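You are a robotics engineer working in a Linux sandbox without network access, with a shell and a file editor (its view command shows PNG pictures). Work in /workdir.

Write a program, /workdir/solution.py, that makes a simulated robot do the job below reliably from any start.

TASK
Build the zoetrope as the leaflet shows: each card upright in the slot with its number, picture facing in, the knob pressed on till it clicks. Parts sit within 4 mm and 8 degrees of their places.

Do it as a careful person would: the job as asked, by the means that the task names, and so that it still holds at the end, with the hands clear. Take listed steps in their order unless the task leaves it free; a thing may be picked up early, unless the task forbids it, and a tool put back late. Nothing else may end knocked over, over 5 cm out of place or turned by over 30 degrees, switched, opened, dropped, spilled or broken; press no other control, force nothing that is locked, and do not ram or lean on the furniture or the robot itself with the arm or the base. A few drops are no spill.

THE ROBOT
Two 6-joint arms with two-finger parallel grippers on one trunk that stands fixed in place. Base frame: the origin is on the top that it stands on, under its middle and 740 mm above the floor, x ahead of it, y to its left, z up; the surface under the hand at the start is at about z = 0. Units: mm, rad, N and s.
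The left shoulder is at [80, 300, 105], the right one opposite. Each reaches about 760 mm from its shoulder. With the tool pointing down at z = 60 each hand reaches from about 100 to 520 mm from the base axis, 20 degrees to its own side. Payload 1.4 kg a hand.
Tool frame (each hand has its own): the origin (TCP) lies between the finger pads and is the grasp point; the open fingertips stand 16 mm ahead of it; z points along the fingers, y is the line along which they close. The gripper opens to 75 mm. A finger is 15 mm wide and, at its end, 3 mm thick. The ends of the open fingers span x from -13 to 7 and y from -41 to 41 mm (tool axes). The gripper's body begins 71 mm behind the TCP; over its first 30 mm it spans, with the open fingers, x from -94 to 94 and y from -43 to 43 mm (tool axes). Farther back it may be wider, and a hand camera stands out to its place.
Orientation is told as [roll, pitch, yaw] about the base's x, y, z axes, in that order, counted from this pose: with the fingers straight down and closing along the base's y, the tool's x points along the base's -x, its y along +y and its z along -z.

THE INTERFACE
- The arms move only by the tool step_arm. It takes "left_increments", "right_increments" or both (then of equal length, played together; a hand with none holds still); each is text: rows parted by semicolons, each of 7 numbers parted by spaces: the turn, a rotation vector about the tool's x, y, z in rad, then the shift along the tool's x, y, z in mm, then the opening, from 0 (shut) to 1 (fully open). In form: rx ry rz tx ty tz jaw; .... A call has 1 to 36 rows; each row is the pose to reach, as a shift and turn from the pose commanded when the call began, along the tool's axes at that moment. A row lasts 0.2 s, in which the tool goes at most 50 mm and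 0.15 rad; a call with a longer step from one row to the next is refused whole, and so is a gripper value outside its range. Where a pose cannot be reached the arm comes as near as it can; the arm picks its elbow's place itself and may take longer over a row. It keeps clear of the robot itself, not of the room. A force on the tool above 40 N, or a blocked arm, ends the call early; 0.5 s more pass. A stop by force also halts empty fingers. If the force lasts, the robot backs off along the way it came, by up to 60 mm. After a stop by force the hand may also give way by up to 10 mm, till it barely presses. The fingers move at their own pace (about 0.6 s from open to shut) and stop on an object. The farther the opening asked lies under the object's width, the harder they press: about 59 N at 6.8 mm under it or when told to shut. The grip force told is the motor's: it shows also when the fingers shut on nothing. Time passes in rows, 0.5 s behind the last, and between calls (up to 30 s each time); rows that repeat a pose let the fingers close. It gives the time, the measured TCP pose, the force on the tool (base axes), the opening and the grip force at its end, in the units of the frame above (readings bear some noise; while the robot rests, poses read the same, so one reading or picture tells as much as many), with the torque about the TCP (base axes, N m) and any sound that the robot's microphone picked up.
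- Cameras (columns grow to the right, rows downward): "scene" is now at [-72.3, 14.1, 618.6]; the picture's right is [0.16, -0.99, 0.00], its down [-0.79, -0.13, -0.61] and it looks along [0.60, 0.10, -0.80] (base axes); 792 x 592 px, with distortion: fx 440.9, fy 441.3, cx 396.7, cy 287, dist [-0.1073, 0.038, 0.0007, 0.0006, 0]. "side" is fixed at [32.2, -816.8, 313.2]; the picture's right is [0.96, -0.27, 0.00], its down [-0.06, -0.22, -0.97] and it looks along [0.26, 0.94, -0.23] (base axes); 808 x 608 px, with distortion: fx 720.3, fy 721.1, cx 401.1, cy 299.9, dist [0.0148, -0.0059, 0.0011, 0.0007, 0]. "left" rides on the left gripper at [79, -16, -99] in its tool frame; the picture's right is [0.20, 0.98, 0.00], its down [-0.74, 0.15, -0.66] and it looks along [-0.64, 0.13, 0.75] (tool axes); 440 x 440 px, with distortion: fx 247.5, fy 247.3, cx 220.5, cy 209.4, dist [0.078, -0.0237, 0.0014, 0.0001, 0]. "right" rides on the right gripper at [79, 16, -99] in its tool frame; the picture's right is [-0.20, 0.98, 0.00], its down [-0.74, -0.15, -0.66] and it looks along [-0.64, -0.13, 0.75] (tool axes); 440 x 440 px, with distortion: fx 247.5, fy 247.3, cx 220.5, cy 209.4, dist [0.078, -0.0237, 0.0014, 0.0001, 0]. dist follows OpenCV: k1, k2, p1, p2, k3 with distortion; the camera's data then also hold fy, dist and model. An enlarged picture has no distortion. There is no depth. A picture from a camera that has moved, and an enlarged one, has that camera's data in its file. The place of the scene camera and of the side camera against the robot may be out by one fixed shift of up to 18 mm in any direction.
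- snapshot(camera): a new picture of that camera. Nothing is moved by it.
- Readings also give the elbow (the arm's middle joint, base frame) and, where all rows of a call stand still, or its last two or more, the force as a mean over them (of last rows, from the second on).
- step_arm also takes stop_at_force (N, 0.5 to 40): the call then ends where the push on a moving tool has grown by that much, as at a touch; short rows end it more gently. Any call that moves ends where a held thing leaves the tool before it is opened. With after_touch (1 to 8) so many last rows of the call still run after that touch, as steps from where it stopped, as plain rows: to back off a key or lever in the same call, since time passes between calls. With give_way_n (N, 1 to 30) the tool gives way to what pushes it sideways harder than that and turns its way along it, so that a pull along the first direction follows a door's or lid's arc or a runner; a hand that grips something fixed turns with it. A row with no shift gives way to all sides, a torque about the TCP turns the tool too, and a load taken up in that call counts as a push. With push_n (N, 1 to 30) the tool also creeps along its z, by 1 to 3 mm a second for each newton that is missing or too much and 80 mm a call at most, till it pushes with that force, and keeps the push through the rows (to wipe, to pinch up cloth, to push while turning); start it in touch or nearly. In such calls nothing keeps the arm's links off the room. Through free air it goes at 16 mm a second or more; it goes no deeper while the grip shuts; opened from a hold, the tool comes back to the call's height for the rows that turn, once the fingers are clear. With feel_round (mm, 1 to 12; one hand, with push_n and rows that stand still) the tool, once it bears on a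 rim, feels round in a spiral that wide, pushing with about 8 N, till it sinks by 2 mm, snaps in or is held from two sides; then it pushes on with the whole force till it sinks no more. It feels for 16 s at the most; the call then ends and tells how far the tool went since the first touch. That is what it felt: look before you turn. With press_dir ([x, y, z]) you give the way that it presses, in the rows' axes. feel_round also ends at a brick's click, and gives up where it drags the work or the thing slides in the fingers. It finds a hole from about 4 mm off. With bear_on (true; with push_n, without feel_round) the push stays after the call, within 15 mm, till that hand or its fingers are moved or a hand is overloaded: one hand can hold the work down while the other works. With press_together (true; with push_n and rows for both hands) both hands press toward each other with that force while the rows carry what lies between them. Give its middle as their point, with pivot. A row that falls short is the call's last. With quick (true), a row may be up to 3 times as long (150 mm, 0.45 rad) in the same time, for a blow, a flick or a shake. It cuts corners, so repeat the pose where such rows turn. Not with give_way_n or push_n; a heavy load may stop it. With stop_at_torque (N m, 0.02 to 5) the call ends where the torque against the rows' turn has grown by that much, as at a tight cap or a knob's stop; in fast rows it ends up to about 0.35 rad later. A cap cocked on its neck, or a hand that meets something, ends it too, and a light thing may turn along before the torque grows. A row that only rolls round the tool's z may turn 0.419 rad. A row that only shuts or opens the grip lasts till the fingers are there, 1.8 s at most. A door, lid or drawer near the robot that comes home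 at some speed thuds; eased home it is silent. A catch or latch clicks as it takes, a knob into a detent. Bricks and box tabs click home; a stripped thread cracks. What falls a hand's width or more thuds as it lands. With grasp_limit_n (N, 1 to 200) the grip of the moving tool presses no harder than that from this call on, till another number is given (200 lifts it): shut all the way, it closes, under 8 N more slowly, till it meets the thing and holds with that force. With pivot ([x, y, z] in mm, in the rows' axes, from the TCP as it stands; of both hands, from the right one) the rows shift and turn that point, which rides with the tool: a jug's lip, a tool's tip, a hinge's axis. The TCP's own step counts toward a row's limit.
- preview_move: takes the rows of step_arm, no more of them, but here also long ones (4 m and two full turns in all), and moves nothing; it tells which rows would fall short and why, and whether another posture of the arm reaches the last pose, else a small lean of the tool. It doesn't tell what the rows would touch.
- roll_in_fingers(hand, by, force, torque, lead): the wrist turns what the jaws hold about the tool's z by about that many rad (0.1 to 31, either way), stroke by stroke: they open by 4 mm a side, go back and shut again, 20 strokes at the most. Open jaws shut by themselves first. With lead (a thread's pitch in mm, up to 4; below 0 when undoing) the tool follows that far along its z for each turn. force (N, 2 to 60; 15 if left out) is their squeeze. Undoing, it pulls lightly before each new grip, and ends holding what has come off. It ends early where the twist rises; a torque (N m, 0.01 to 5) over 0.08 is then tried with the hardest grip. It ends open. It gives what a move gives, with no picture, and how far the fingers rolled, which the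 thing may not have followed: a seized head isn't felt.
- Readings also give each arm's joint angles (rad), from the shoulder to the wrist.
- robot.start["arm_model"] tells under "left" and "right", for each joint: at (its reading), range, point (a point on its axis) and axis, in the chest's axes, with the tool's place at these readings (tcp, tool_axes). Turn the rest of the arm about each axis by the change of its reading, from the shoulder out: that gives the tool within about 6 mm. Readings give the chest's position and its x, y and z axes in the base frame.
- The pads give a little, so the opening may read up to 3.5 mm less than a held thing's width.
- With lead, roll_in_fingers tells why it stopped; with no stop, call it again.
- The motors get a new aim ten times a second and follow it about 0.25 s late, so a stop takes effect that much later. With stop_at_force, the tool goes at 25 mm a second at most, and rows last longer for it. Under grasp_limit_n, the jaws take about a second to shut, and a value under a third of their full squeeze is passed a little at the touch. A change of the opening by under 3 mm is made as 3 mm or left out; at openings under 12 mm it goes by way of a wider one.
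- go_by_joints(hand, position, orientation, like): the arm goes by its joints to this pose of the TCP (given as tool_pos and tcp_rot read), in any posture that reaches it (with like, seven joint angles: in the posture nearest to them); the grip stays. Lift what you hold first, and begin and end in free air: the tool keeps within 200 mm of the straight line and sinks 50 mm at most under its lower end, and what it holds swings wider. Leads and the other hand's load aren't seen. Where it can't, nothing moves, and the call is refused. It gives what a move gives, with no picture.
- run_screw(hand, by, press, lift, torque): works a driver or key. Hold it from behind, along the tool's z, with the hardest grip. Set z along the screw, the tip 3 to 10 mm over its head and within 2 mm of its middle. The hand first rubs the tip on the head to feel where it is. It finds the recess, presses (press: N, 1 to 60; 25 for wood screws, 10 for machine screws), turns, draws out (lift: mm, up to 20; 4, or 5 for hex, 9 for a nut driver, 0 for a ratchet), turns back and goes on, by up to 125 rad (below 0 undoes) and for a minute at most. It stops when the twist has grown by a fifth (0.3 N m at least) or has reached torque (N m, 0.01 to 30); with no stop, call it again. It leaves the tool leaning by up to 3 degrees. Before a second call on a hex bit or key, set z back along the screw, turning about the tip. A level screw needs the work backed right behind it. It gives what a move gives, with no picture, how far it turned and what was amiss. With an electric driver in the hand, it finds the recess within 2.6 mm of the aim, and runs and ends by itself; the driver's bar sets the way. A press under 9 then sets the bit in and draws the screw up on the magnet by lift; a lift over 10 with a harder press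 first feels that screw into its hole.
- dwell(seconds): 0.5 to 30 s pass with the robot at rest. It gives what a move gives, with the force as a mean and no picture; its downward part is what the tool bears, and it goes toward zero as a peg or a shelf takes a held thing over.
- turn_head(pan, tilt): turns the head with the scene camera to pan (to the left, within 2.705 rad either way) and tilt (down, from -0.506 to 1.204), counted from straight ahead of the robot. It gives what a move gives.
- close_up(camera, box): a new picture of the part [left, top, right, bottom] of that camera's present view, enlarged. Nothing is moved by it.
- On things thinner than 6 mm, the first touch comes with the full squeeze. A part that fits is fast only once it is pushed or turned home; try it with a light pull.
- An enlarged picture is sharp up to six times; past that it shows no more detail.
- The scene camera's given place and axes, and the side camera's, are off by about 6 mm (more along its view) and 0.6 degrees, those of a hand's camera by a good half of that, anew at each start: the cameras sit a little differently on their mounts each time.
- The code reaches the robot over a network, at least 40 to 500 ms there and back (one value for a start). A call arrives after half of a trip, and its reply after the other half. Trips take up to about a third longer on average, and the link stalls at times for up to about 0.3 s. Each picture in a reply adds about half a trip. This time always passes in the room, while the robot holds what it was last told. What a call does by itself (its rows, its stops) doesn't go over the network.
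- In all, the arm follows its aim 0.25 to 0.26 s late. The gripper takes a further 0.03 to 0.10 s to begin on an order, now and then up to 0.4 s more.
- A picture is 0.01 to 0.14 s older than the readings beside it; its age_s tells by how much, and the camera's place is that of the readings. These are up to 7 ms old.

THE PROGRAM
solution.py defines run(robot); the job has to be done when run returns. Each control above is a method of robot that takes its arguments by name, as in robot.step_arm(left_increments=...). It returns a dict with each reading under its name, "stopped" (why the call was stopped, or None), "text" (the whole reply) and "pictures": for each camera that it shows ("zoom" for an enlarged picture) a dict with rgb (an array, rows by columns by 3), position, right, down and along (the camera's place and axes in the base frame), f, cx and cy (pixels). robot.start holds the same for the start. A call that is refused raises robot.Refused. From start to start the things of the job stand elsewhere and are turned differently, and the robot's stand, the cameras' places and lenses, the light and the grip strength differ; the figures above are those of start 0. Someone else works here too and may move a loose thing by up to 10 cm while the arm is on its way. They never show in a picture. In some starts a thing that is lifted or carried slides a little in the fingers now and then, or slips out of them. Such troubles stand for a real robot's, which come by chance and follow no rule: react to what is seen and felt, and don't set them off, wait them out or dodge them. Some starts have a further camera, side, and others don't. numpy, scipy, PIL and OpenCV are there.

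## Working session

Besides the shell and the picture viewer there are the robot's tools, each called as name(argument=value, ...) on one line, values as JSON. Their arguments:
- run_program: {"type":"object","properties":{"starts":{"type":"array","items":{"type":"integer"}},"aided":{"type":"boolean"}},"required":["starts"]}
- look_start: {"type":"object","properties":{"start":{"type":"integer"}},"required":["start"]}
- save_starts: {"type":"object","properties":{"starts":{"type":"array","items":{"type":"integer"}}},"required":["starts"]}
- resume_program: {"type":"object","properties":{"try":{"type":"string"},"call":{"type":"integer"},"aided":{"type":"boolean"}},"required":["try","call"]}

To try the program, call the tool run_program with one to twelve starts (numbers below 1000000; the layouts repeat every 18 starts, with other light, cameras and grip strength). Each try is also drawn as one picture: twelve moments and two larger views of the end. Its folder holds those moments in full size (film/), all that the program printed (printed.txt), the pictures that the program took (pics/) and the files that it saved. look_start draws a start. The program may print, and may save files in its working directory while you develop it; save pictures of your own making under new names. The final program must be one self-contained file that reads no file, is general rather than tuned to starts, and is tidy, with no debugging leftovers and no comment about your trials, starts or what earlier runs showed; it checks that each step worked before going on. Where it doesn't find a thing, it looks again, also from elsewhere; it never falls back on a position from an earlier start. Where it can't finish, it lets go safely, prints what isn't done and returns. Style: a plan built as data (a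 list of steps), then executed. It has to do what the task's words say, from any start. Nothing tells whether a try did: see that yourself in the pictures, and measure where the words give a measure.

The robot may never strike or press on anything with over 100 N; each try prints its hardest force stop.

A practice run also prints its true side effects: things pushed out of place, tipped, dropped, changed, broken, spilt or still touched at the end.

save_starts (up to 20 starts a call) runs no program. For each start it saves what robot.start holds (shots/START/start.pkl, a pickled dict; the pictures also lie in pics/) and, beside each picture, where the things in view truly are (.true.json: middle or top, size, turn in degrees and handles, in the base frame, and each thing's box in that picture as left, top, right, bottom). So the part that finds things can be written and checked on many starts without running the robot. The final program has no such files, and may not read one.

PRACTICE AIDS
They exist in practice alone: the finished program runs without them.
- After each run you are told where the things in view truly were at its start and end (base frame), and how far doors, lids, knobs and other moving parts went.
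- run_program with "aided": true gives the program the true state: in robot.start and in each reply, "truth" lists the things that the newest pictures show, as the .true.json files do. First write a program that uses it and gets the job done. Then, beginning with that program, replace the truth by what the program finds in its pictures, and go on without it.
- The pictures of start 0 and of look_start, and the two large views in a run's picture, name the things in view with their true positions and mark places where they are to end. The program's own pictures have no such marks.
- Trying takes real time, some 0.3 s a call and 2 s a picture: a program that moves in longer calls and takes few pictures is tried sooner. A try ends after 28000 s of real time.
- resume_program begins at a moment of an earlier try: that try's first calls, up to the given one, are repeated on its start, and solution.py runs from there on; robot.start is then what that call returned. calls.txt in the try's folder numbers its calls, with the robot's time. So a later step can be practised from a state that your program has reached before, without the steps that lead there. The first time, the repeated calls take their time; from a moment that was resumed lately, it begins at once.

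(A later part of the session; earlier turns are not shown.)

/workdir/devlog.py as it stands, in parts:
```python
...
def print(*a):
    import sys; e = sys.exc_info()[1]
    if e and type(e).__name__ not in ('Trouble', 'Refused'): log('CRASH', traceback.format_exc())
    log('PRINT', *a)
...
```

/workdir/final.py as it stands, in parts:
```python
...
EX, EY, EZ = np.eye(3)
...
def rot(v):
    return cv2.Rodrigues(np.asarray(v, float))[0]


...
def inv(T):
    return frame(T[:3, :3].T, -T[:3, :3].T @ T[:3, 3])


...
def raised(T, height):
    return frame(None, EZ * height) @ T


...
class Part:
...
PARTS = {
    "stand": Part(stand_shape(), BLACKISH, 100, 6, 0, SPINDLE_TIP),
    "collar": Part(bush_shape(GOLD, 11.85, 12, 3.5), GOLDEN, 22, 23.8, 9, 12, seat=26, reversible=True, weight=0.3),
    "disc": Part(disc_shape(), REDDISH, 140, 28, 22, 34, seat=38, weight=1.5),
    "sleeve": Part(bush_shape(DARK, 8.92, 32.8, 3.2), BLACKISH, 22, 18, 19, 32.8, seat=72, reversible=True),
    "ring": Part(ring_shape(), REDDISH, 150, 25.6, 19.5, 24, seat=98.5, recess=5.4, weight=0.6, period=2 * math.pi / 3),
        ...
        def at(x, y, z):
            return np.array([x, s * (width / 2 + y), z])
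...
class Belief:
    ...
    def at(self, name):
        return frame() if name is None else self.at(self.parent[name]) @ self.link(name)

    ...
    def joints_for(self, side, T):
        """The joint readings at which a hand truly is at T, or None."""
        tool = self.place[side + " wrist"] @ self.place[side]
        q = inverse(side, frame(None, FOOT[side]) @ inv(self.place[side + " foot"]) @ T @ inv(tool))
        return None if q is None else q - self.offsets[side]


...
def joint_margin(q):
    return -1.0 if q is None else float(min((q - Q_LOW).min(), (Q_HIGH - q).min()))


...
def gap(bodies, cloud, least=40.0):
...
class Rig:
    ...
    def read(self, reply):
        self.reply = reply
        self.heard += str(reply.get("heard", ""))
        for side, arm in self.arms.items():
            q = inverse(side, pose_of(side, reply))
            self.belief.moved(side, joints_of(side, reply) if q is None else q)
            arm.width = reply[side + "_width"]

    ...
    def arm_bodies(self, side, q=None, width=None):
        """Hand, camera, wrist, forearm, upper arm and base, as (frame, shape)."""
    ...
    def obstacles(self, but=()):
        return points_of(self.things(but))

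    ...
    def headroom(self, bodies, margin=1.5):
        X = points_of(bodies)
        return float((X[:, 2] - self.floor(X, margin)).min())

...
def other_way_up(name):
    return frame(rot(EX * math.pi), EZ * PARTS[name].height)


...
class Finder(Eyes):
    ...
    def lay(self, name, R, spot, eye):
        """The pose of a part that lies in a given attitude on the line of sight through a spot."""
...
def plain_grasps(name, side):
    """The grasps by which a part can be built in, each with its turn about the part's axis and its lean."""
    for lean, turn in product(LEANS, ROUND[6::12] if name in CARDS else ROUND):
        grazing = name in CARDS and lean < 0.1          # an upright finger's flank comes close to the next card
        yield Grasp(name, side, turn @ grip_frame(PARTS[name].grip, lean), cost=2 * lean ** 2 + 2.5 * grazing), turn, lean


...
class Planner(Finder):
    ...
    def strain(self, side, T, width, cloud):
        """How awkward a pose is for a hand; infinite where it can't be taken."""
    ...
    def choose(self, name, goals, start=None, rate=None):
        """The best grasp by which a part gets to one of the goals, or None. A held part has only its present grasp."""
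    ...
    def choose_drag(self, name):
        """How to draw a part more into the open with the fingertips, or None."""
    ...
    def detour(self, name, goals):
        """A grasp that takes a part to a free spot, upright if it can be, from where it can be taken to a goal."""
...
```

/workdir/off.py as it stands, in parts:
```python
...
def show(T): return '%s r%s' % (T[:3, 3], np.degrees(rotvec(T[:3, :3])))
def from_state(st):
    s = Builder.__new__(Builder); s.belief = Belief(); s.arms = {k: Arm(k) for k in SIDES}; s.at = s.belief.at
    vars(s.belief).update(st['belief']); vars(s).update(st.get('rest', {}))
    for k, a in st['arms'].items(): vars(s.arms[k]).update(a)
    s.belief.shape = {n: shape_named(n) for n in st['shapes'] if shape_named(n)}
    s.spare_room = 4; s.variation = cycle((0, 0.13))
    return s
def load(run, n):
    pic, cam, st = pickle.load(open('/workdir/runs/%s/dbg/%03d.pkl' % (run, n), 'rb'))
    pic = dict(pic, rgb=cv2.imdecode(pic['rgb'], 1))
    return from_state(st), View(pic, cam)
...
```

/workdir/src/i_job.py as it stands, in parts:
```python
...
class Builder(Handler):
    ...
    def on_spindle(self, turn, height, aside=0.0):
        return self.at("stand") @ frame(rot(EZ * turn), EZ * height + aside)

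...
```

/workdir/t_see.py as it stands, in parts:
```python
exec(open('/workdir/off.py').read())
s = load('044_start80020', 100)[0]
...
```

View /workdir/v/m.png

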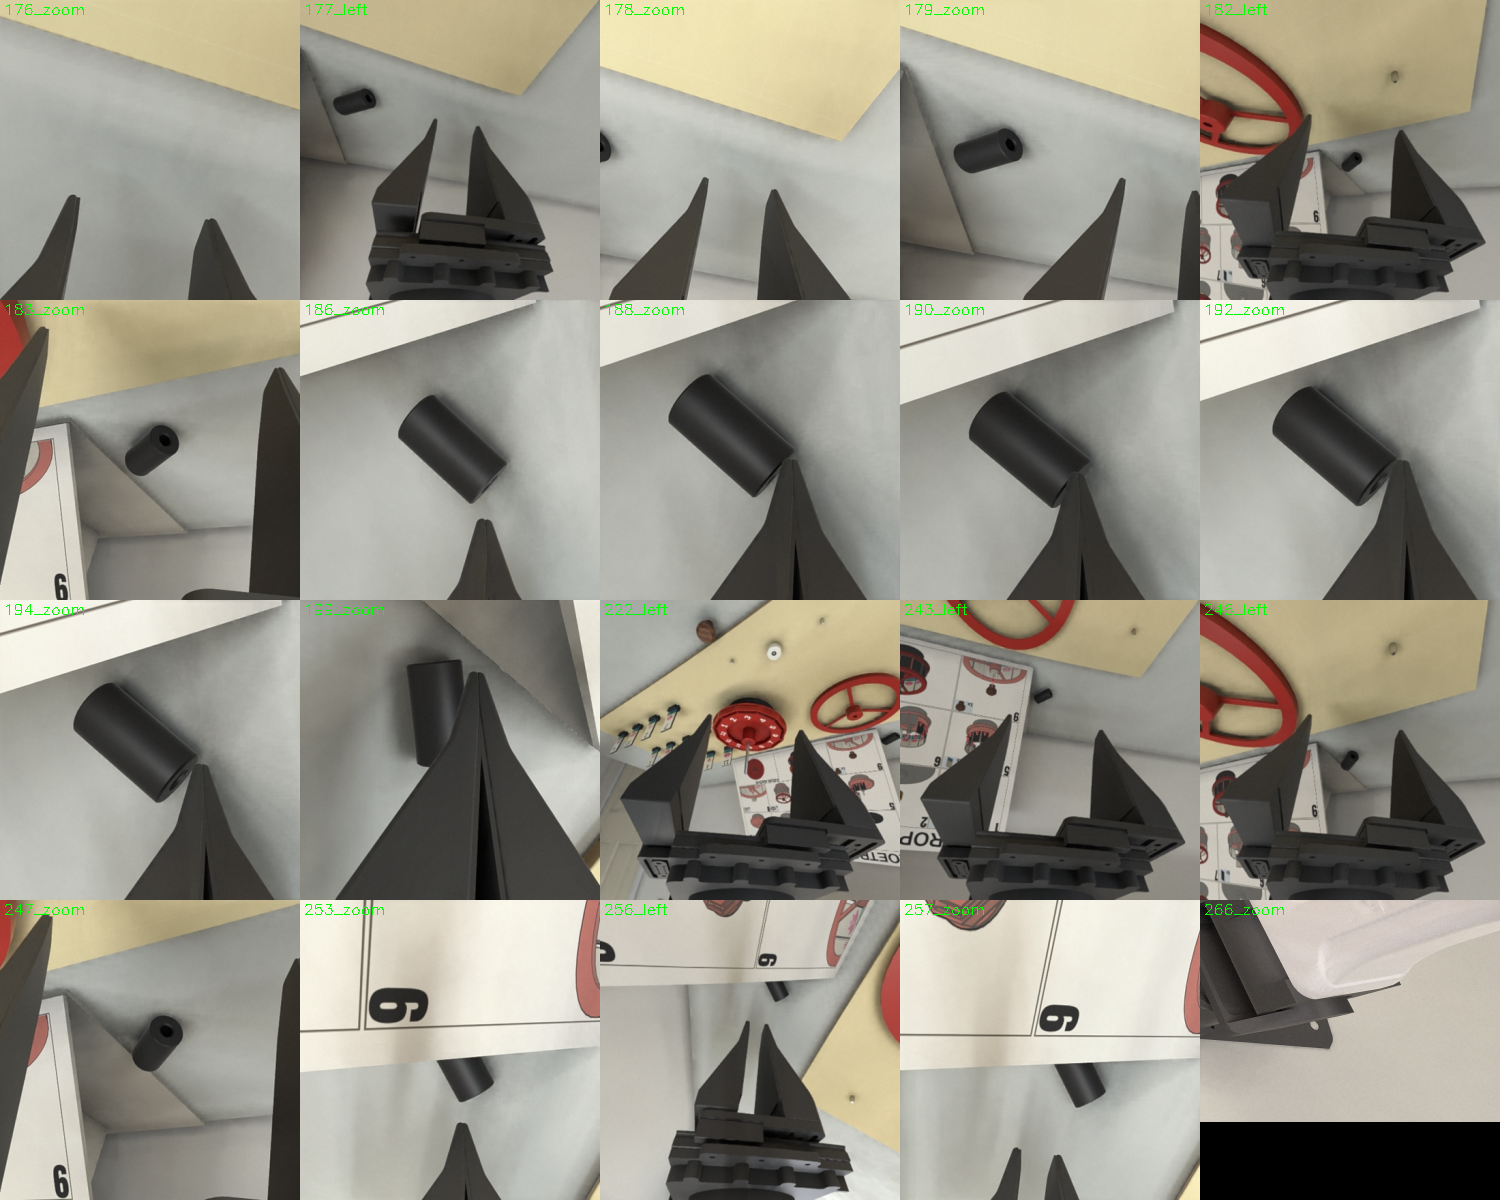

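```bash
cd /workdir && cat devlog.py; ls -d runs/*/state_6.pkl | tail -25 | awk -F'start' '{split($2,a,"/"); printf "%s(%d) ", $0, a[1]%18}'; sed -n 296,322p src/g_find.py; grep -n "def obstacles" -B12 -A12 src/f_rig.py; grep -n "^def gap" -A12 src/*.py
```

```text
import os, pickle, time, traceback
np.set_printoptions(precision=1, suppress=True, linewidth=220)
LOG = open('log.txt', 'a'); CALLS = [0]; T0 = time.time(); os.makedirs('dbg', exist_ok=True); TRUTH = []
def log(*a): LOG.write(' '.join(map(str, ('%3d' % CALLS[0], *a))) + '\n'); LOG.flush()
_print = print
def print(*a):
    import sys; e = sys.exc_info()[1]
    if e and type(e).__name__ not in ('Trouble', 'Refused'): log('CRASH', traceback.format_exc())
    log('PRINT', *a)
def show(T): return '%s r%s' % (T[:3, 3], np.degrees(rotvec(T[:3, :3])))
class Counted:
    def __init__(s, r): s.__dict__['r'] = r
    def __getattr__(s, k):
        v = getattr(s.r, k)
        if k in ('start', 'Refused'): return v
        def f(**kw):
            CALLS[0] += 1
            if os.path.exists('/workdir/STOP') or os.path.exists('STOP'): raise SystemError('stopped by hand')
            try: out = v(**kw)
            except s.r.Refused as e:
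                log('REFUSED', k, e); raise
            if out.get('truth'): TRUTH[:] = out['truth']
            if out.get('stopped'): log('STOPPED', out['stopped'])
            known = ('left_', 'right_', 'left joints', 'right joints', 'chest', 'head pan', 'time_s', 'truth')
            extra = [l for l in out.get('text', '').split('\n') if l.strip() and not l.startswith(known)]
            if extra and k not in ('snapshot', 'close_up'): log('TEXT', ' | '.join(extra)[:400], [key for key in out if not key.startswith(known)])
            return out
        return f
def wrapm(cls, name):
    old = getattr(cls, name)
    def deco(f): setattr(cls, name, lambda s, *a, **k: f(old, s, *a, **k))
    return deco
@wrapm(Rig, 'drive')
def _(old, s, side, path, *a, **k):
    q0 = s.belief.joints[side]; t = time.time(); t0 = s.reply['time_s']; P = lambda q: forward(side, q)[:3, 3]
    old(s, side, path, *a, **k)
    log(' drive', side, 'by', P(path[-1]) - P(q0), 'short', P(path[-1]) - P(s.belief.joints[side]), 'dq', (path[-1] - s.belief.joints[side]) * 1000, 'F', s.reply[side + '_ft_force'], 'w', s.arms[side].width, '%.1fs' % (time.time() - t))
DROPS = {}
@wrapm(Rig, 'travel')
def _(old, s, side, T, *a, **k):
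    arm = s.arms[side]
    if arm.held not in DROPS: return old(s, side, T, *a, **k)
    share = DROPS.pop(arm.held); send = s.send
    def dropping(hand, poses, **o):
        if hand != side: return send(hand, poses, **o)
        k0 = max(1, min(30, int(share * (len(poses) - 4)))); log('DROPPING', arm.held, k0, len(poses)); count = [0]
        def row(T):
            count[0] += 1; arm.jaw = arm.width + 8 if k0 < count[0] <= k0 + 2 else 0; return Arm.row(arm, T)
        arm.row = row
        try: send(side, poses[:k0 + 3] + [poses[:k0 + 3][-1]] * 3, **o)
        finally: del arm.row; arm.jaw = 0
        raise Trouble('dropped on purpose')
    s.send = dropping
    try: old(s, side, T, *a, **k)
    finally: del s.send
@wrapm(Finder, 'look_closer')
def _(old, s, name):
    ok = old(s, name); report('CLOSER %s' % ok, s, name); return ok
def report(tag, s, name):
    T = s.at(name); c = apply(T, PARTS[name].shape.middle)
    tr = min(TRUTH, key=lambda t: math.dist(t['centre'], c), default=None)
    log(tag, name, c, 'tilt %.0f yaw %.0f' % (math.degrees(tilt(T)), math.degrees(bearing(T[:3, 0]))), *((tr['name'], c - tr['centre'], tr['tilt'], tr['yaw']) if tr and math.dist(tr['centre'], c) < 25 else ()))
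@wrapm(Rig, 'grip')
def _(old, s, side, jaw, **k):
    old(s, side, jaw, **k); log(' grip', side, jaw, '->', s.arms[side].width, s.reply[side + '_grasp_force'])
@wrapm(Eyes, 'picture')
def _(old, s, *a, **k):
    v = old(s, *a, **k); v.n = CALLS[0]; v.dbg = v.rgb[..., ::-1].copy(); cv2.imwrite('dbg/%03d.jpg' % v.n, v.dbg)
    pickle.dump((dict(rgb=cv2.imencode('.jpg', v.rgb, [1, 97, cv2.IMWRITE_JPEG_SAMPLING_FACTOR, cv2.IMWRITE_JPEG_SAMPLING_FACTOR_444])[1], f=v.f[0], fy=v.f[1], cx=v.c[0], cy=v.c[1]), v.camera, state_of(s)), open('dbg/%03d.pkl' % v.n, 'wb'))
    return v
def state_of(s):
    b = s.belief
    return dict(belief=dict(parent=dict(b.parent), place=dict(b.place), rows=dict(b.rows), joints=dict(b.joints), offsets={k: v.copy() for k, v in b.offsets.items()}, P=b.P.copy()),
                arms={k: {n: v for n, v in vars(a).items() if n != 'camera'} for k, a in s.arms.items()}, shapes=list(b.shape), calls=CALLS[0],
                rest={k: v for k, v in vars(s).items() if k not in ('robot', 'belief', 'arms', 'at', 'reply', 'variation')})
def shape_named(n):
    return PARTS[n].shape if n in PARTS else dict(board=BOARD, holder=HOLDER, peg=PEG, leaflet=LEAFLET).get(n.split()[0])
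def restore(s, st):
    vars(s.belief).update(st['belief']); vars(s).update(st.get('rest', {}))
    for k, a in st['arms'].items(): vars(s.arms[k]).update(a)
    s.belief.shape = {n: shape_named(n) for n in st['shapes'] if shape_named(n)}
@wrapm(Eyes, 'match')
def _(old, s, view, name, shape, *a, **k):
    t = time.time(); out = old(s, view, name, shape, *a, **k); m = out[0]; tag = '  see' + ('+' if a or k else '')
    if m is None: log(tag, view.camera, name, 'nothing')
    else:
        R = s.at(name)[:3, :3]
        log(tag, view.camera, name, 'score %.2f/%.2f n %d sur %.1f' % (m.score, m.closure, m.count, m.surprise), 'step', R @ m.step[3:], np.degrees(R @ m.step[:3]), '%.2fs' % (time.time() - t))
        if hasattr(view, 'dbg'):
            e = shape.outline(inv(m.M)[:3, 3]); uv = image_edges(view, m.M, *e[:3])[1][s.visibility(view.camera, name, shape)(m.M, e[0])]
            for p in uv[view.shows(uv)]: cv2.circle(view.dbg, tuple(np.round(p * 8).astype(int)), 6, (0, 255, 0) if m.score > .36 else (255, 0, 0), -1, cv2.LINE_AA, 3)
            cv2.imwrite('dbg/%03d.jpg' % view.n, view.dbg)
    return out
@wrapm(Builder, 'misfit')
def _(old, s, name, goal):
    T = inv(goal) @ s.at(name)
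    log(' rel', name, show(T if name in CARDS else T @ spun(-bearing(T[:3, 0]))), '%.2f' % s.belief.deviation('disc' if name in CARDS else 'stand', name)); return old(s, name, goal)
@wrapm(Handler, 'pick')
def _(old, s, name, g):
    if g: log('PICK', name, g.side, 'edges' * bool(g.by_edges), 'cost %.1f lean %.0f' % (g.cost, math.degrees(math.pi - tilt(g.tool))), 'at', s.at(name)[:3, 3], 'q', s.belief.joints_for(g.side, s.at(name) @ (other_way_up(name) if g.turned_over else np.eye(4)) @ g.tool), 'to', g.goal[:3, 3], s.belief.joints_for(g.side, g.goal @ g.tool))
    old(s, name, g); log(' in hand', show(g.tool @ s.belief.place[name]))
@wrapm(Handler, 'drag')
def _(old, s, g):
    log('DRAG', g.name, g.side, 'cost %.1f' % g.cost, 'at', apply(g.tool, FINGERTIP.mean(0)), 'by', (g.goal - s.at(g.name))[:3, 3], 'tool z', (s.at(g.name) @ g.tool)[:3, 2]); old(s, g)
@wrapm(Builder, 'skew')
def _(old, s, name):
    v = old(s, name); log(' skew' if v < 0.8 else 'SKEW', name, '%.2f' % v, show(inv(SLOTS[name]) @ s.belief.place[name])); return v
@wrapm(Planner, 'meeting')
def _(old, s, name, cases):
    t = time.process_time(); g = old(s, name, cases); log('MEET', name, g and (g.side, round(g.cost, 1), show(g.goal)), '%.0fs' % (time.process_time() - t)); return g
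@wrapm(Builder, 'turn_disc')
def _(old, s, a): log('TURN', round(math.degrees(a))); old(s, a)
@wrapm(Finder, 'settle')
def _(old, s, find):
    old(s, find); name = find.name; report('REFOUND %s %.2f' % (find.view.camera, find.score) if name in s.last_seen else 'FOUND', s, name)
@wrapm(Builder, 'reorient')
def _(old, s): log('REORIENT'); old(s); log('REORIENTED', show(s.at('board')))
@wrapm(Eyes, 'sight_again')
def _(old, s, view, name, side): v = old(s, view, name, side); log('AGAIN', view.camera, name, side, v); return v
REOR = ()
TOP = False; NOTIP = [0]; PULL = []
@wrapm(Builder, 'tip_back')
def _(old, s, name): log('TIP', name, 'bearing %.0f' % math.degrees(bearing(s.slot(name)[:3, 0]))); old(s, name)
@wrapm(Handler, 'put_down')
def _(old, s, side, goal): log('PUTDOWN', side, s.arms[side].held, goal[:3, 3]); old(s, side, goal)
@wrapm(Builder, 'bear_down')
def _(old, s, side, name):
    log('BEAR', side, s.arms[side].held, 'tilt %.0f' % math.degrees(math.pi - tilt(s.at(side))))
    if not (TOP and s.arms[side].held): old(s, side, name)
def save(rig, tag): pickle.dump(state_of(rig), open(f'state_{tag}.pkl', 'wb')); log('SAVED', tag, 'real %.0f sim %.0f cpu %.0f' % (time.time() - T0, rig.reply['time_s'], time.process_time()))
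RESUME, FIRST, LAST, SKIP = None, 0, 99, ()
_carry_out, _run = carry_out, run
def carry_out(b, step):
    if step not in PLAN: return _carry_out(b, step)
    k = PLAN.index(step)
    if k == 0 and RESUME:
        st = pickle.load(open(RESUME, 'rb')); restore(b, st); b.read(b.robot.start); CALLS[0] = st.get('calls', 0)
    if not FIRST <= k <= LAST or k in SKIP: return True
    b.astray |= k in REOR
    ok = _carry_out(b, step); save(b, k); return ok
def run(robot):
    log('CWD', os.getcwd()); TRUTH.extend(robot.start.get('truth') or [])
    try: _run(Counted(robot)); log('END')
    except Exception: log('CRASH', traceback.format_exc())
runs/037_start505/state_6.pkl(1) runs/037_start606/state_6.pkl(12) runs/037_start707/state_6.pkl(5) runs/037_start808/state_6.pkl(16) runs/037_start909/state_6.pkl(9) runs/038_start1313/state_6.pkl(17) runs/038_start1414/state_6.pkl(10) runs/038_start1515/state_6.pkl(3) runs/038_start1616/state_6.pkl(14) runs/038_start1717/state_6.pkl(7) runs/038_start1818/state_6.pkl(0) runs/038_start1919/state_6.pkl(11) runs/038_start2020/state_6.pkl(4) runs/038_start2121/state_6.pkl(15) runs/038_start2222/state_6.pkl(8) runs/038_start2323/state_6.pkl(1) runs/038_start2424/state_6.pkl(12) runs/041_start60010/state_6.pkl(16) runs/042_start50010/state_6.pkl(6) runs/042_start70008/state_6.pkl(6) runs/042_start70018/state_6.pkl(16) runs/042_start70026/state_6.pkl(6) runs/042_start70030/state_6.pkl(10) runs/042_start70036/state_6.pkl(16) runs/045_start80020/state_6.pkl(10)         self.face(bearing(self.at("stand")[:3, 3]))

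    def find_board(self):
        find, belief = self.search("stand", self.charts(self.expected("stand"))), self.belief
        T, view = find.pose, find.view
        belief.put("board", None, frame(None, (*T[:2, 3], BOARD_THICK)), doubt_of((0.002, 0.002, 0.06), (15, 15, 2)), BOARD)
        belief.put("stand", "board", frame(), doubt_of(0.002, (3, 3, 0.2)), PARTS["stand"].shape)
        self.sight(view, "stand")
        self.face(bearing(T[:3, 3]))
        if "board" not in self.look("scene", "stand", "board"):
            raise Trouble("the board's edges don't show")
        self.find_leaflet()
        for k, place in enumerate(PEG_PLACES):
            belief.put(f"peg {k}", "board", frame(None, place), shape=PEG)

    def find_leaflet(self):
        """Finds the leaflet behind the board by its print, so that the arms keep clear of it."""
        view = self.picture("scene")
        y, z = np.meshgrid(np.arange(-450, 451, 2.0), np.arange(20, 220, 2.0))
        uv = view.pixels(apply(self.belief.between("scene camera", "board")[0], np.stack([175 + 0.56 * z, y, z - 10], -1)))
        texture = (np.abs(np.diff(sample(view.blurred(0.8), uv)[..., 1], axis=0)) * view.shows(uv)[1:]).mean(0)
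        middle = y[0, np.convolve(texture, np.ones(200), "same").argmax()]
        self.belief.put("leaflet", "board", frame(None, EY * middle), shape=LEAFLET)

    def find_cards(self):
        """Finds the twelve cards and reads their numbers."""
        missing = list(CARDS)
110-        """Hand, camera, wrist, forearm, upper arm and base, as (frame, shape)."""
111-        belief, arm = self.belief, self.arms[side]
112-        *points, T = links(side, (belief.joints[side] if q is None else q) + belief.offsets[side])
113-        foot = belief.place[side + " foot"] @ frame(None, -FOOT[side])
114-        hand = foot @ T @ belief.place[side + " wrist"] @ belief.place[side]
115-        limbs = [(foot @ pointing(a, b), shape) for a, b, shape in zip(points, points[1:], LINKS)]
116-        fingers = hand_shape(round(arm.width if width is None else width, 1))
117-        return [(hand, fingers), (hand, arm.camera), *limbs[::-1], (frame(None, FOOT[side] * (1, 1, 0)), ARM_BASE)]
118-
119-    def things(self, but=()):
120-        return [(self.at(name), shape) for name, shape in self.belief.shape.items() if name not in but]
121-
122:    def obstacles(self, but=()):
123-        return points_of(self.things(but))
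124-
125-    def floor(self, X, margin=0.0):
126-        if "board" not in self.belief.shape:
127-            return np.zeros(np.shape(X)[:-1])
128-        board = self.at("board")
129-        over = (np.abs(apply(inv(board), X)[..., :2]) < BOARD_HALF + margin).all(-1)
130-        return board[2, 3] - BOARD_THICK * ~over
131-
132-    def headroom(self, bodies, margin=1.5):
133-        X = points_of(bodies)
134-        return float((X[:, 2] - self.floor(X, margin)).min())
src/f_rig.py:51:def gap(bodies, cloud, least=40.0):
src/f_rig.py-52-    for T, shape in bodies:
src/f_rig.py-53-        X = cloud - apply(T, shape.middle)
src/f_rig.py-54-        X = apply(inv(T), cloud[dots(X, X) < (shape.radius + max(least, 0)) ** 2])
src/f_rig.py-55-        if len(X):
src/f_rig.py-56-            least = min(least, *(solid.distance(X).min() for solid in shape.solids))
src/f_rig.py-57-    return least
src/f_rig.py-58-
src/f_rig.py-59-
src/f_rig.py-60-class Arm:
src/f_rig.py-61-    """One arm's last orders and readings, and what its joints lag by."""
src/f_rig.py-62-
src/f_rig.py-63-    def __init__(self, side):
```

```bash
cd /workdir && cat > t_loc.py <<'E'
import json, numpy as np, cv2
for n in ('179_zoom','183_zoom','186_zoom','194_zoom','247_zoom'):
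    j = json.load(open('runs/047_start90011/pics/%s.json' % n)); im = cv2.imread('runs/047_start90011/pics/%s.png' % n)
    uv = {'179_zoom': (88,150), '183_zoom': (152,150), '186_zoom': (152,148), '194_zoom': (138,142), '247_zoom': (158,143)}[n]
    u, v = np.array(uv) * im.shape[1] / 300
    d = np.array(j['along']) + np.array(j['right']) * (u - j['cx']) / j['f'] + np.array(j['down']) * (v - j['cy']) / j['f']
    p = np.array(j['position']); print(n, p, (p + d * (9 - p[2]) / d[2]).round(), j['along'])
for n in (186,188,190,192,194,199,253):
    j = json.load(open('runs/047_start90011/pics/%d_zoom.json' % n)); print(n, j['position'], j['along'])
E
python3 t_loc.py; sed -n 163,250p src/f_rig.py
```

```text
179_zoom [446.4 362.  124.5] [589. 300.   9.] [0.8241, 0.2052, -0.528]
183_zoom [387.5 392.9 119. ] [606. 285.   9.] [0.7661, -0.3913, -0.5098]
186_zoom [477.5 264.7 150. ] [583. 301.   9.] [0.5815, 0.4367, -0.6864]
194_zoom [487.  258.3 119.5] [595. 294.   9.] [0.6217, 0.3959, -0.6759]
247_zoom [403.7 391.4 123.6] [622. 279.   9.] [0.7613, -0.3951, -0.5142]
186 [477.5, 264.7, 150.0] [0.5815, 0.4367, -0.6864]
188 [486.4, 254.9, 123.0] [0.5872, 0.4268, -0.6877]
190 [488.7, 257.7, 124.6] [0.6252, 0.3876, -0.6773]
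192 [486.7, 257.1, 120.7] [0.6177, 0.3903, -0.6828]
194 [487.0, 258.3, 119.5] [0.6217, 0.3959, -0.6759]
199 [601.7, 281.3, 190.9] [-0.1096, 0.039, -0.9932]
253 [528.1, 221.0, 158.6] [0.3045, 0.6334, -0.7114]
    def ease_off(self, side):
        """Takes a hand a little away from the robot's body, if it is as near to it as it may come."""
        arm, q = self.arms[side], self.belief.joints[side]
        if self.own_room(side, q, arm.width) < 5:
            shift = max(circle(8, 6), key=lambda shift: self.own_room(side, q, arm.width, shift))
            self.send(side, [frame(None, shift) @ arm.aim] * 2)

    def drive(self, side, path, pace=34.0, jaw=None, free=True, rest=None, press=0.0, start=None):
        """Follows a joint path, making up for the joints' friction, lateness and load; at its end it may press down (N)."""
        arm, way, poses = self.arms[side], np.zeros(6), []
        arm.jaw = arm.jaw if jaw is None or arm.held else jaw
        start = self.belief.joints[side] if start is None else start
        rows = paced(side, [start, *path], pace)
        rest = (3 if pace > 10 else 1) if rest is None else rest
        rows = np.vstack([start, rows] + [rows[-1]] * (rest + 1))
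        weight = PARTS[arm.held].weight if arm.held else 0.0
        for before, q, after in zip(rows, rows[1:], rows[2:]):
            way = np.clip(way + (q - before) / 0.0008, -1, 1)
            load = give(side, q, PAD, EZ * (weight - press * (q == before).all()))
            aim = q + arm.sag + arm.friction * way + LATENESS * (after - before) / 2 + load
            poses.append(forward(side, np.clip(aim, Q_LOW, Q_HIGH)))
        self.send(side, poses)
        if free and self.reply[side + "_ft_force"][2] < 6:
            miss = np.clip(rows[-1] - self.belief.joints[side], -0.008, 0.008) * (np.abs(way) == 1)
            arm.sag += 0.3 * miss
            arm.friction = np.clip(arm.friction + 0.12 * miss * way, 0, 0.03)

    def send(self, side, poses, **options):
        arm, rows = self.arms[side], []
        for A, B in zip([arm.aim, *poses], poses):
            n = math.ceil(stride(A, B) / 48 + 1e-6)
            rows += [blend(A, B, (k + 1) / n) for k in range(n)]
        while rows:
            call, rows = rows[:36], rows[36:]
            self.read(self.robot.step_arm(**{side + "_increments": "; ".join(map(arm.row, call))}, **options))
            arm.aim = call[-1]
            if self.reply["stopped"] or "out of reach" in self.reply["text"]:
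                arm.aim, arm.in_step = pose_of(side, self.reply), False
                raise Trouble(f"the {side} arm stopped: {self.reply['stopped'] or 'out of reach'}")

    def grip(self, side, jaw, **options):
        arm = self.arms[side]
        arm.jaw = jaw
        self.send(side, [arm.aim] * 2, **options)

    def line(self, side, *goals, **options):
        """Takes the hand along straight lines through true poses."""
        poses, path = (self.at(side), *goals), []
        for A, B in zip(poses, poses[1:]):
            n = math.ceil(stride(A, B) / 8 + 0.01)
            path += [self.belief.joints_for(side, blend(A, B, (k + 1) / n)) for k in range(n)]
        if min(map(joint_margin, path)) < -0.05:
            raise Trouble(f"the {side} arm can't reach")
        self.drive(side, path, **options)

    def route(self, side, goal, jaw):
        """The shortest of some joint paths, rising ever higher, that keeps clear of everything."""
        start, arm = self.belief.joints[side], self.arms[side]
        about = (self.obstacles([arm.held]), arm.width if jaw is None or arm.held else jaw, points_of(self.arm_bodies(other(side))))
        ends = [(forward(side, q)[:3, 3], self.room(side, q, *about)) for q in (start, goal)]

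        def clear(q, margin):
            p = forward(side, q)[:3, 3]
            return self.room(side, q, *about) > min(margin, *(room - 3 + margin * math.dist(p, end) / 200 for end, room in ends))

        top = max(end[2] for end, _ in ends)
        detours = sorted(product((0, 40, 90, 150, 220), (0, 70, 150)), key=sum)
        for margin, (rise, back) in product((25, 12), [(-1000, 0), *detours, *product((-60, -130), (0, -60))]):
            stops = [start, drawn_back(side, start, top + rise, back), drawn_back(side, goal, top + rise, back), goal]
            path = [q for a, b in zip(stops, stops[1:]) for q in np.linspace(a, b, math.ceil(norm(b - a) / 0.05) + 1)[1:]]
            if all(clear(q, margin) for q in path[2::4] + path):
                return path + [goal]
        return None

    def travel(self, side, T, jaw=None, **options):
        goal = self.belief.joints_for(side, T)
        if joint_margin(goal) < -0.1:
            raise Trouble(f"the {side} arm can't reach")
        goal = np.clip(goal, Q_LOW + 0.02, Q_HIGH - 0.02)
        crowded = not self.arms[other(side)].held and gap(self.arm_bodies(side, goal), points_of(self.arm_bodies(other(side)))) < 35
        path = not crowded and self.route(side, goal, jaw)
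        if not path and T is not PARKED[side]:
            self.park(other(side))
            path = self.route(side, goal, jaw)
        if not path:
            raise Trouble(f"the {side} arm has no clear way")
        self.drive(side, path, jaw=jaw, **options)
```

```bash
cd /workdir && sed -n 340,400p src/i_job.py; grep -n "def hand_shape" -B3 -A22 src/*.py; cat > t_sl.py <<'E'
exec(open('/workdir/off.py').read())
s = from_state(pickle.load(open('runs/038_start1919/state_6.pkl','rb')))
print(show(s.at('leaflet')), show(s.at('sleeve')), s.at('sleeve')[:3,2])
goals = [s.on_spindle(k*math.pi/12, PARTS['sleeve'].seat) for k in range(24)]
def put(x, y, a):
    s.belief.put('sleeve', 'board', inv(s.at('board')) @ s.lay('sleeve', rot(EZ*a) @ rot(EY*math.pi/2), np.array([x,y,9.]), np.array([x,y,1000.])), None, PARTS['sleeve'].shape)
for x, y in ((585, 296), (595, 282)):
    put(x, y, -math.pi/4)
    t = time.time(); g = s.choose('sleeve', goals); print('choose', g and (g.side, g.cost, show(s.at('sleeve') @ g.tool)), time.time() - t)
    t = time.time(); g = s.detour('sleeve', goals); print('detour', g and (g.side, g.cost, g.goal[:3,3]), time.time() - t)
    t = time.time(); g = s.choose_drag('sleeve'); print('drag', g and (g.side, g.cost, (g.goal - s.at('sleeve'))[:3,3]), time.time() - t)
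    cloud = s.obstacles(['board', 'sleeve'])
    for over in (0, 1):
      for g, turn, lean in plain_grasps('sleeve', 'left'):
        T = s.at('sleeve') @ (other_way_up('sleeve') if over else np.eye(4)) @ g.tool
        if T[2,2] < -0.45 and abs(T[2,1]) < 0.3:
            q = s.belief.joints_for('left', T)
            if q is None: continue
            b = s.arm_bodies('left', q, g.opening)[:4]
            print(over, round(math.degrees(lean)), T[:3,2], 'roll %.2f' % T[2,1], q, 'margin %.2f' % joint_margin(q), [round(gap([x], cloud)) for x in b], 'head %.1f' % s.headroom(b[:1]), 'strain %.1f %.1f' % (s.strain('left', T, g.opening, cloud), s.strain('left', raised(T, 40), g.opening, cloud)))
E
python3 t_sl.py
```

```text
    # The parts on the spindle

    def on_spindle(self, turn, height, aside=0.0):
        return self.at("stand") @ frame(rot(EZ * turn), EZ * height + aside)

    def seat_of(self, name):
        return raised(spun(bearing(self.belief.between("stand", name)[0][:3, 0])), PARTS[name].seat)

    def gauge(self, name, side, wide=False):
        """Where a part's foot is against the stand's, seen from two or three sides."""
        X = apply(self.at(name), PARTS[name].shape.cloud * ((0.4, 0.4, 1) if name == "ring" else 1))
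        X = np.vstack([X, apply(self.at("stand"), np.outer((0 if name == "disc" else 90, SPINDLE_TIP), EZ))])
        things, seen = (*landmarks(name, wide), name), False
        for camera in (other(side), "scene", side) if name == "ring" else (side, other(side), "scene"):
            if seen and self.belief.deviation("stand", name) < 0.45 + 0.5 * wide:
                break
            view = self.view_of(camera, *things, frame_by=None if wide else X)
            for thing in things:
                fit = self.sight(view, thing)
                suspect = SIDES.keys() & ({self.holder(name)} - {camera} if thing == name else {camera})
                if not fit and suspect and thing in (name, "ring") and self.in_view(view, thing) > 0.2:
                    fit = self.sight_again(view, thing, suspect.pop())
            seen |= bool(fit)
        if not seen:
            self.miss(name, "is not to be seen at the spindle")
        return self.misfit(name, self.at("stand"))

    def lower_onto_spindle(self, name):
        """Fetches a part and takes it down the spindle as far as the hand has room. Gives that hand."""
        part = PARTS[name]
        spokes = bearing(self.belief.place["disc"][:3, 0]) + np.arange(3) * part.period
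        turns = spokes if name == "ring" else [bearing(turn[:3, 0]) for turn in ROUND]
        grasp = self.fetch(name, [self.on_spindle(turn, part.seat) for turn in turns])
        side, turn, entry = grasp.side, bearing((inv(self.at("stand")) @ grasp.goal)[:3, 0]), SPINDLE_TIP - part.recess
        self.travel(side, self.hand_for(side, self.on_spindle(turn, SPINDLE_TIP + 20)))
        self.stand_by(side, [self.hand_for(side, grasp.goal)])
        self.check_hold(side)
        self.belief.loosen(name, doubt_of(0.02, 0.5))
        self.gauge(name, side, wide=True)
        inside, aside = max(entry - 10, part.seat + 3), np.zeros(3)
        for attempt in range(5):
            for _ in range(4):
                self.carry(side, self.on_spindle(turn, entry + 3, aside), pace=7, rest=2)
                if norm((self.gauge(name, side) - aside)[:2]) < 1.0:
                    break
            self.carry(side, self.on_spindle(turn, inside, aside), pace=3.5, free=False, rest=1 + 2 * bool(attempt), press=min(attempt, 2) * 1.5)
            off = self.gauge(name, side)
            if norm(off[:2]) > 5:
                raise Trouble(f"the {name} slid past the spindle")
            if off[2] < max(entry - 5, inside + 3):
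                break
            aside = -1.5 * unit(off * (1, 1, 0)) if attempt == 1 else rot(EZ * 2 * math.pi / 3) @ aside
        else:
            raise Trouble(f"the {name} doesn't go on the spindle")
        low = max(part.seat + 3, SPINDLE_TIP - free_length(name, inv(self.belief.place[name])))
        if inside - low > 45:
            self.carry(side, self.on_spindle(turn, low + 25), pace=14, free=False, rest=1)
            self.gauge(name, side)
        self.carry(side, self.on_spindle(turn, low), pace=8, free=False)
        return side

src/d_kit.py-221-
src/d_kit.py-222-
src/d_kit.py-223-@lru_cache(maxsize=200)
src/d_kit.py:224:def hand_shape(width):
src/d_kit.py-225-    shape = plain_shape(block((-105, -50, 5), (-43, 0, 43), (-95, -62)), rod((-44, 0, -95), (-44, 0, -190), 33, 3))
src/d_kit.py-226-    levels = ((17.2, -6.7, 2.8), (-10, -30.4, 7.7), (-35, -54, 18.1), (-62, -97, 35))
src/d_kit.py-227-    for s in (-1, 1):
src/d_kit.py-228-        def at(x, y, z):
src/d_kit.py-229-            return np.array([x, s * (width / 2 + y), z])
src/d_kit.py-230-        cues = (DARK, DARK, NONE)
src/d_kit.py-231-        shape.line(at(4.43, -0.2, 16.68), at(-5.71, -0.2, 16.68), -s * EY, EZ, cues)
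src/d_kit.py-232-        shape.line(at(-6.71, -0.2, 16.68), at(-39.2, 1.18, -20), -s * EY, (-1, 0, 1), cues)
src/d_kit.py-233-        shape.line(at(5.43, 3.2, 15), at(5.43, 7.65, -9.8), EX, (0, s, 0.2), cues)
src/d_kit.py-234-        shape.line(at(5.43, 7.65, -9.8), at(5.43, 18.1, -35), EX, (0, s, 0.5), cues)
src/d_kit.py-235-        shape.line(at(5.43, -0.2, 15), at(5.43, 1.18, -20), EX, -s * EY, cues)
src/d_kit.py-236-        for pair in zip(levels, levels[1:]):
src/d_kit.py-237-            shape.solids.append(Solid([at(x, y, z) for z, back, thick in pair for x in (back, 5.43) for y in (0.6 - 0.04 * z, thick)]))
src/d_kit.py-238-    return shape
src/d_kit.py-239-
src/d_kit.py-240-
src/d_kit.py-241-@lru_cache(maxsize=200)
src/d_kit.py-242-def hand_balls(side, width):
src/d_kit.py-243-    """Balls (x, y, z, radius) round the fingers, the gripper and the camera."""
src/d_kit.py-244-    finger = np.array([(-1.5, 0, 10, 10), (1, 0, -22, 17), (-33, 6, -26, 14), (-64, 15, -59, 19), (3, 27, -59, 9)]) + (0, width / 2, 0, 0)
src/d_kit.py-245-    half, s = np.vstack([finger, (-82, 27, -69, 22), (-14, 23, -77, 16)]), SIDES[side]
src/d_kit.py-246-    return np.vstack([half, half * (1, -1, 1, 1), (-44, 0, -120, 35), (82, -18 * s, -115, 19), (38, -2 * s, -118, 17)])
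[351.9  48.4   9.5] r[-0.   0.1  0.3] [555.5 390.    8.3] r[ 124.2    6.6 -124.1] [-1.  -0.1 -0. ]Traceback (most recent call last):
  File "/workdir/t_sl.py", line 8, in <module>
    put(x, y, -math.pi/4)
    ~~~^^^^^^^^^^^^^^^^^^
  File "/workdir/t_sl.py", line 6, in put
    s.belief.put('sleeve', 'board', inv(s.at('board')) @ s.lay('sleeve', rot(EZ*a) @ rot(EY*math.pi/2), np.array([x,y,9.]), np.array([x,y,1000.])), None, PARTS['sleeve'].shape)
    ~~~~~~~~~~~~^^^^^^^^^^^^^^^^^^^^^^^^^^^^^^^^^^^^^^^^^^^^^^^^^^^^^^^^^^^^^^^^^^^^^^^^^^^^^^^^^^^^^^^^^^^^^^^^^^^^^^^^^^^^^^^^^^^^^^^^^^^^^^^^^^^^^^^^^^^^^^^^^^^^^^^^^^^^^^^^
  File "<string>", line 801, in put
  File "<string>", line 819, in loosen
numpy._core._exceptions._UFuncOutputCastingError: Cannot cast ufunc 'add' output from dtype('O') to dtype('float64') with casting rule 'same_kind'
```

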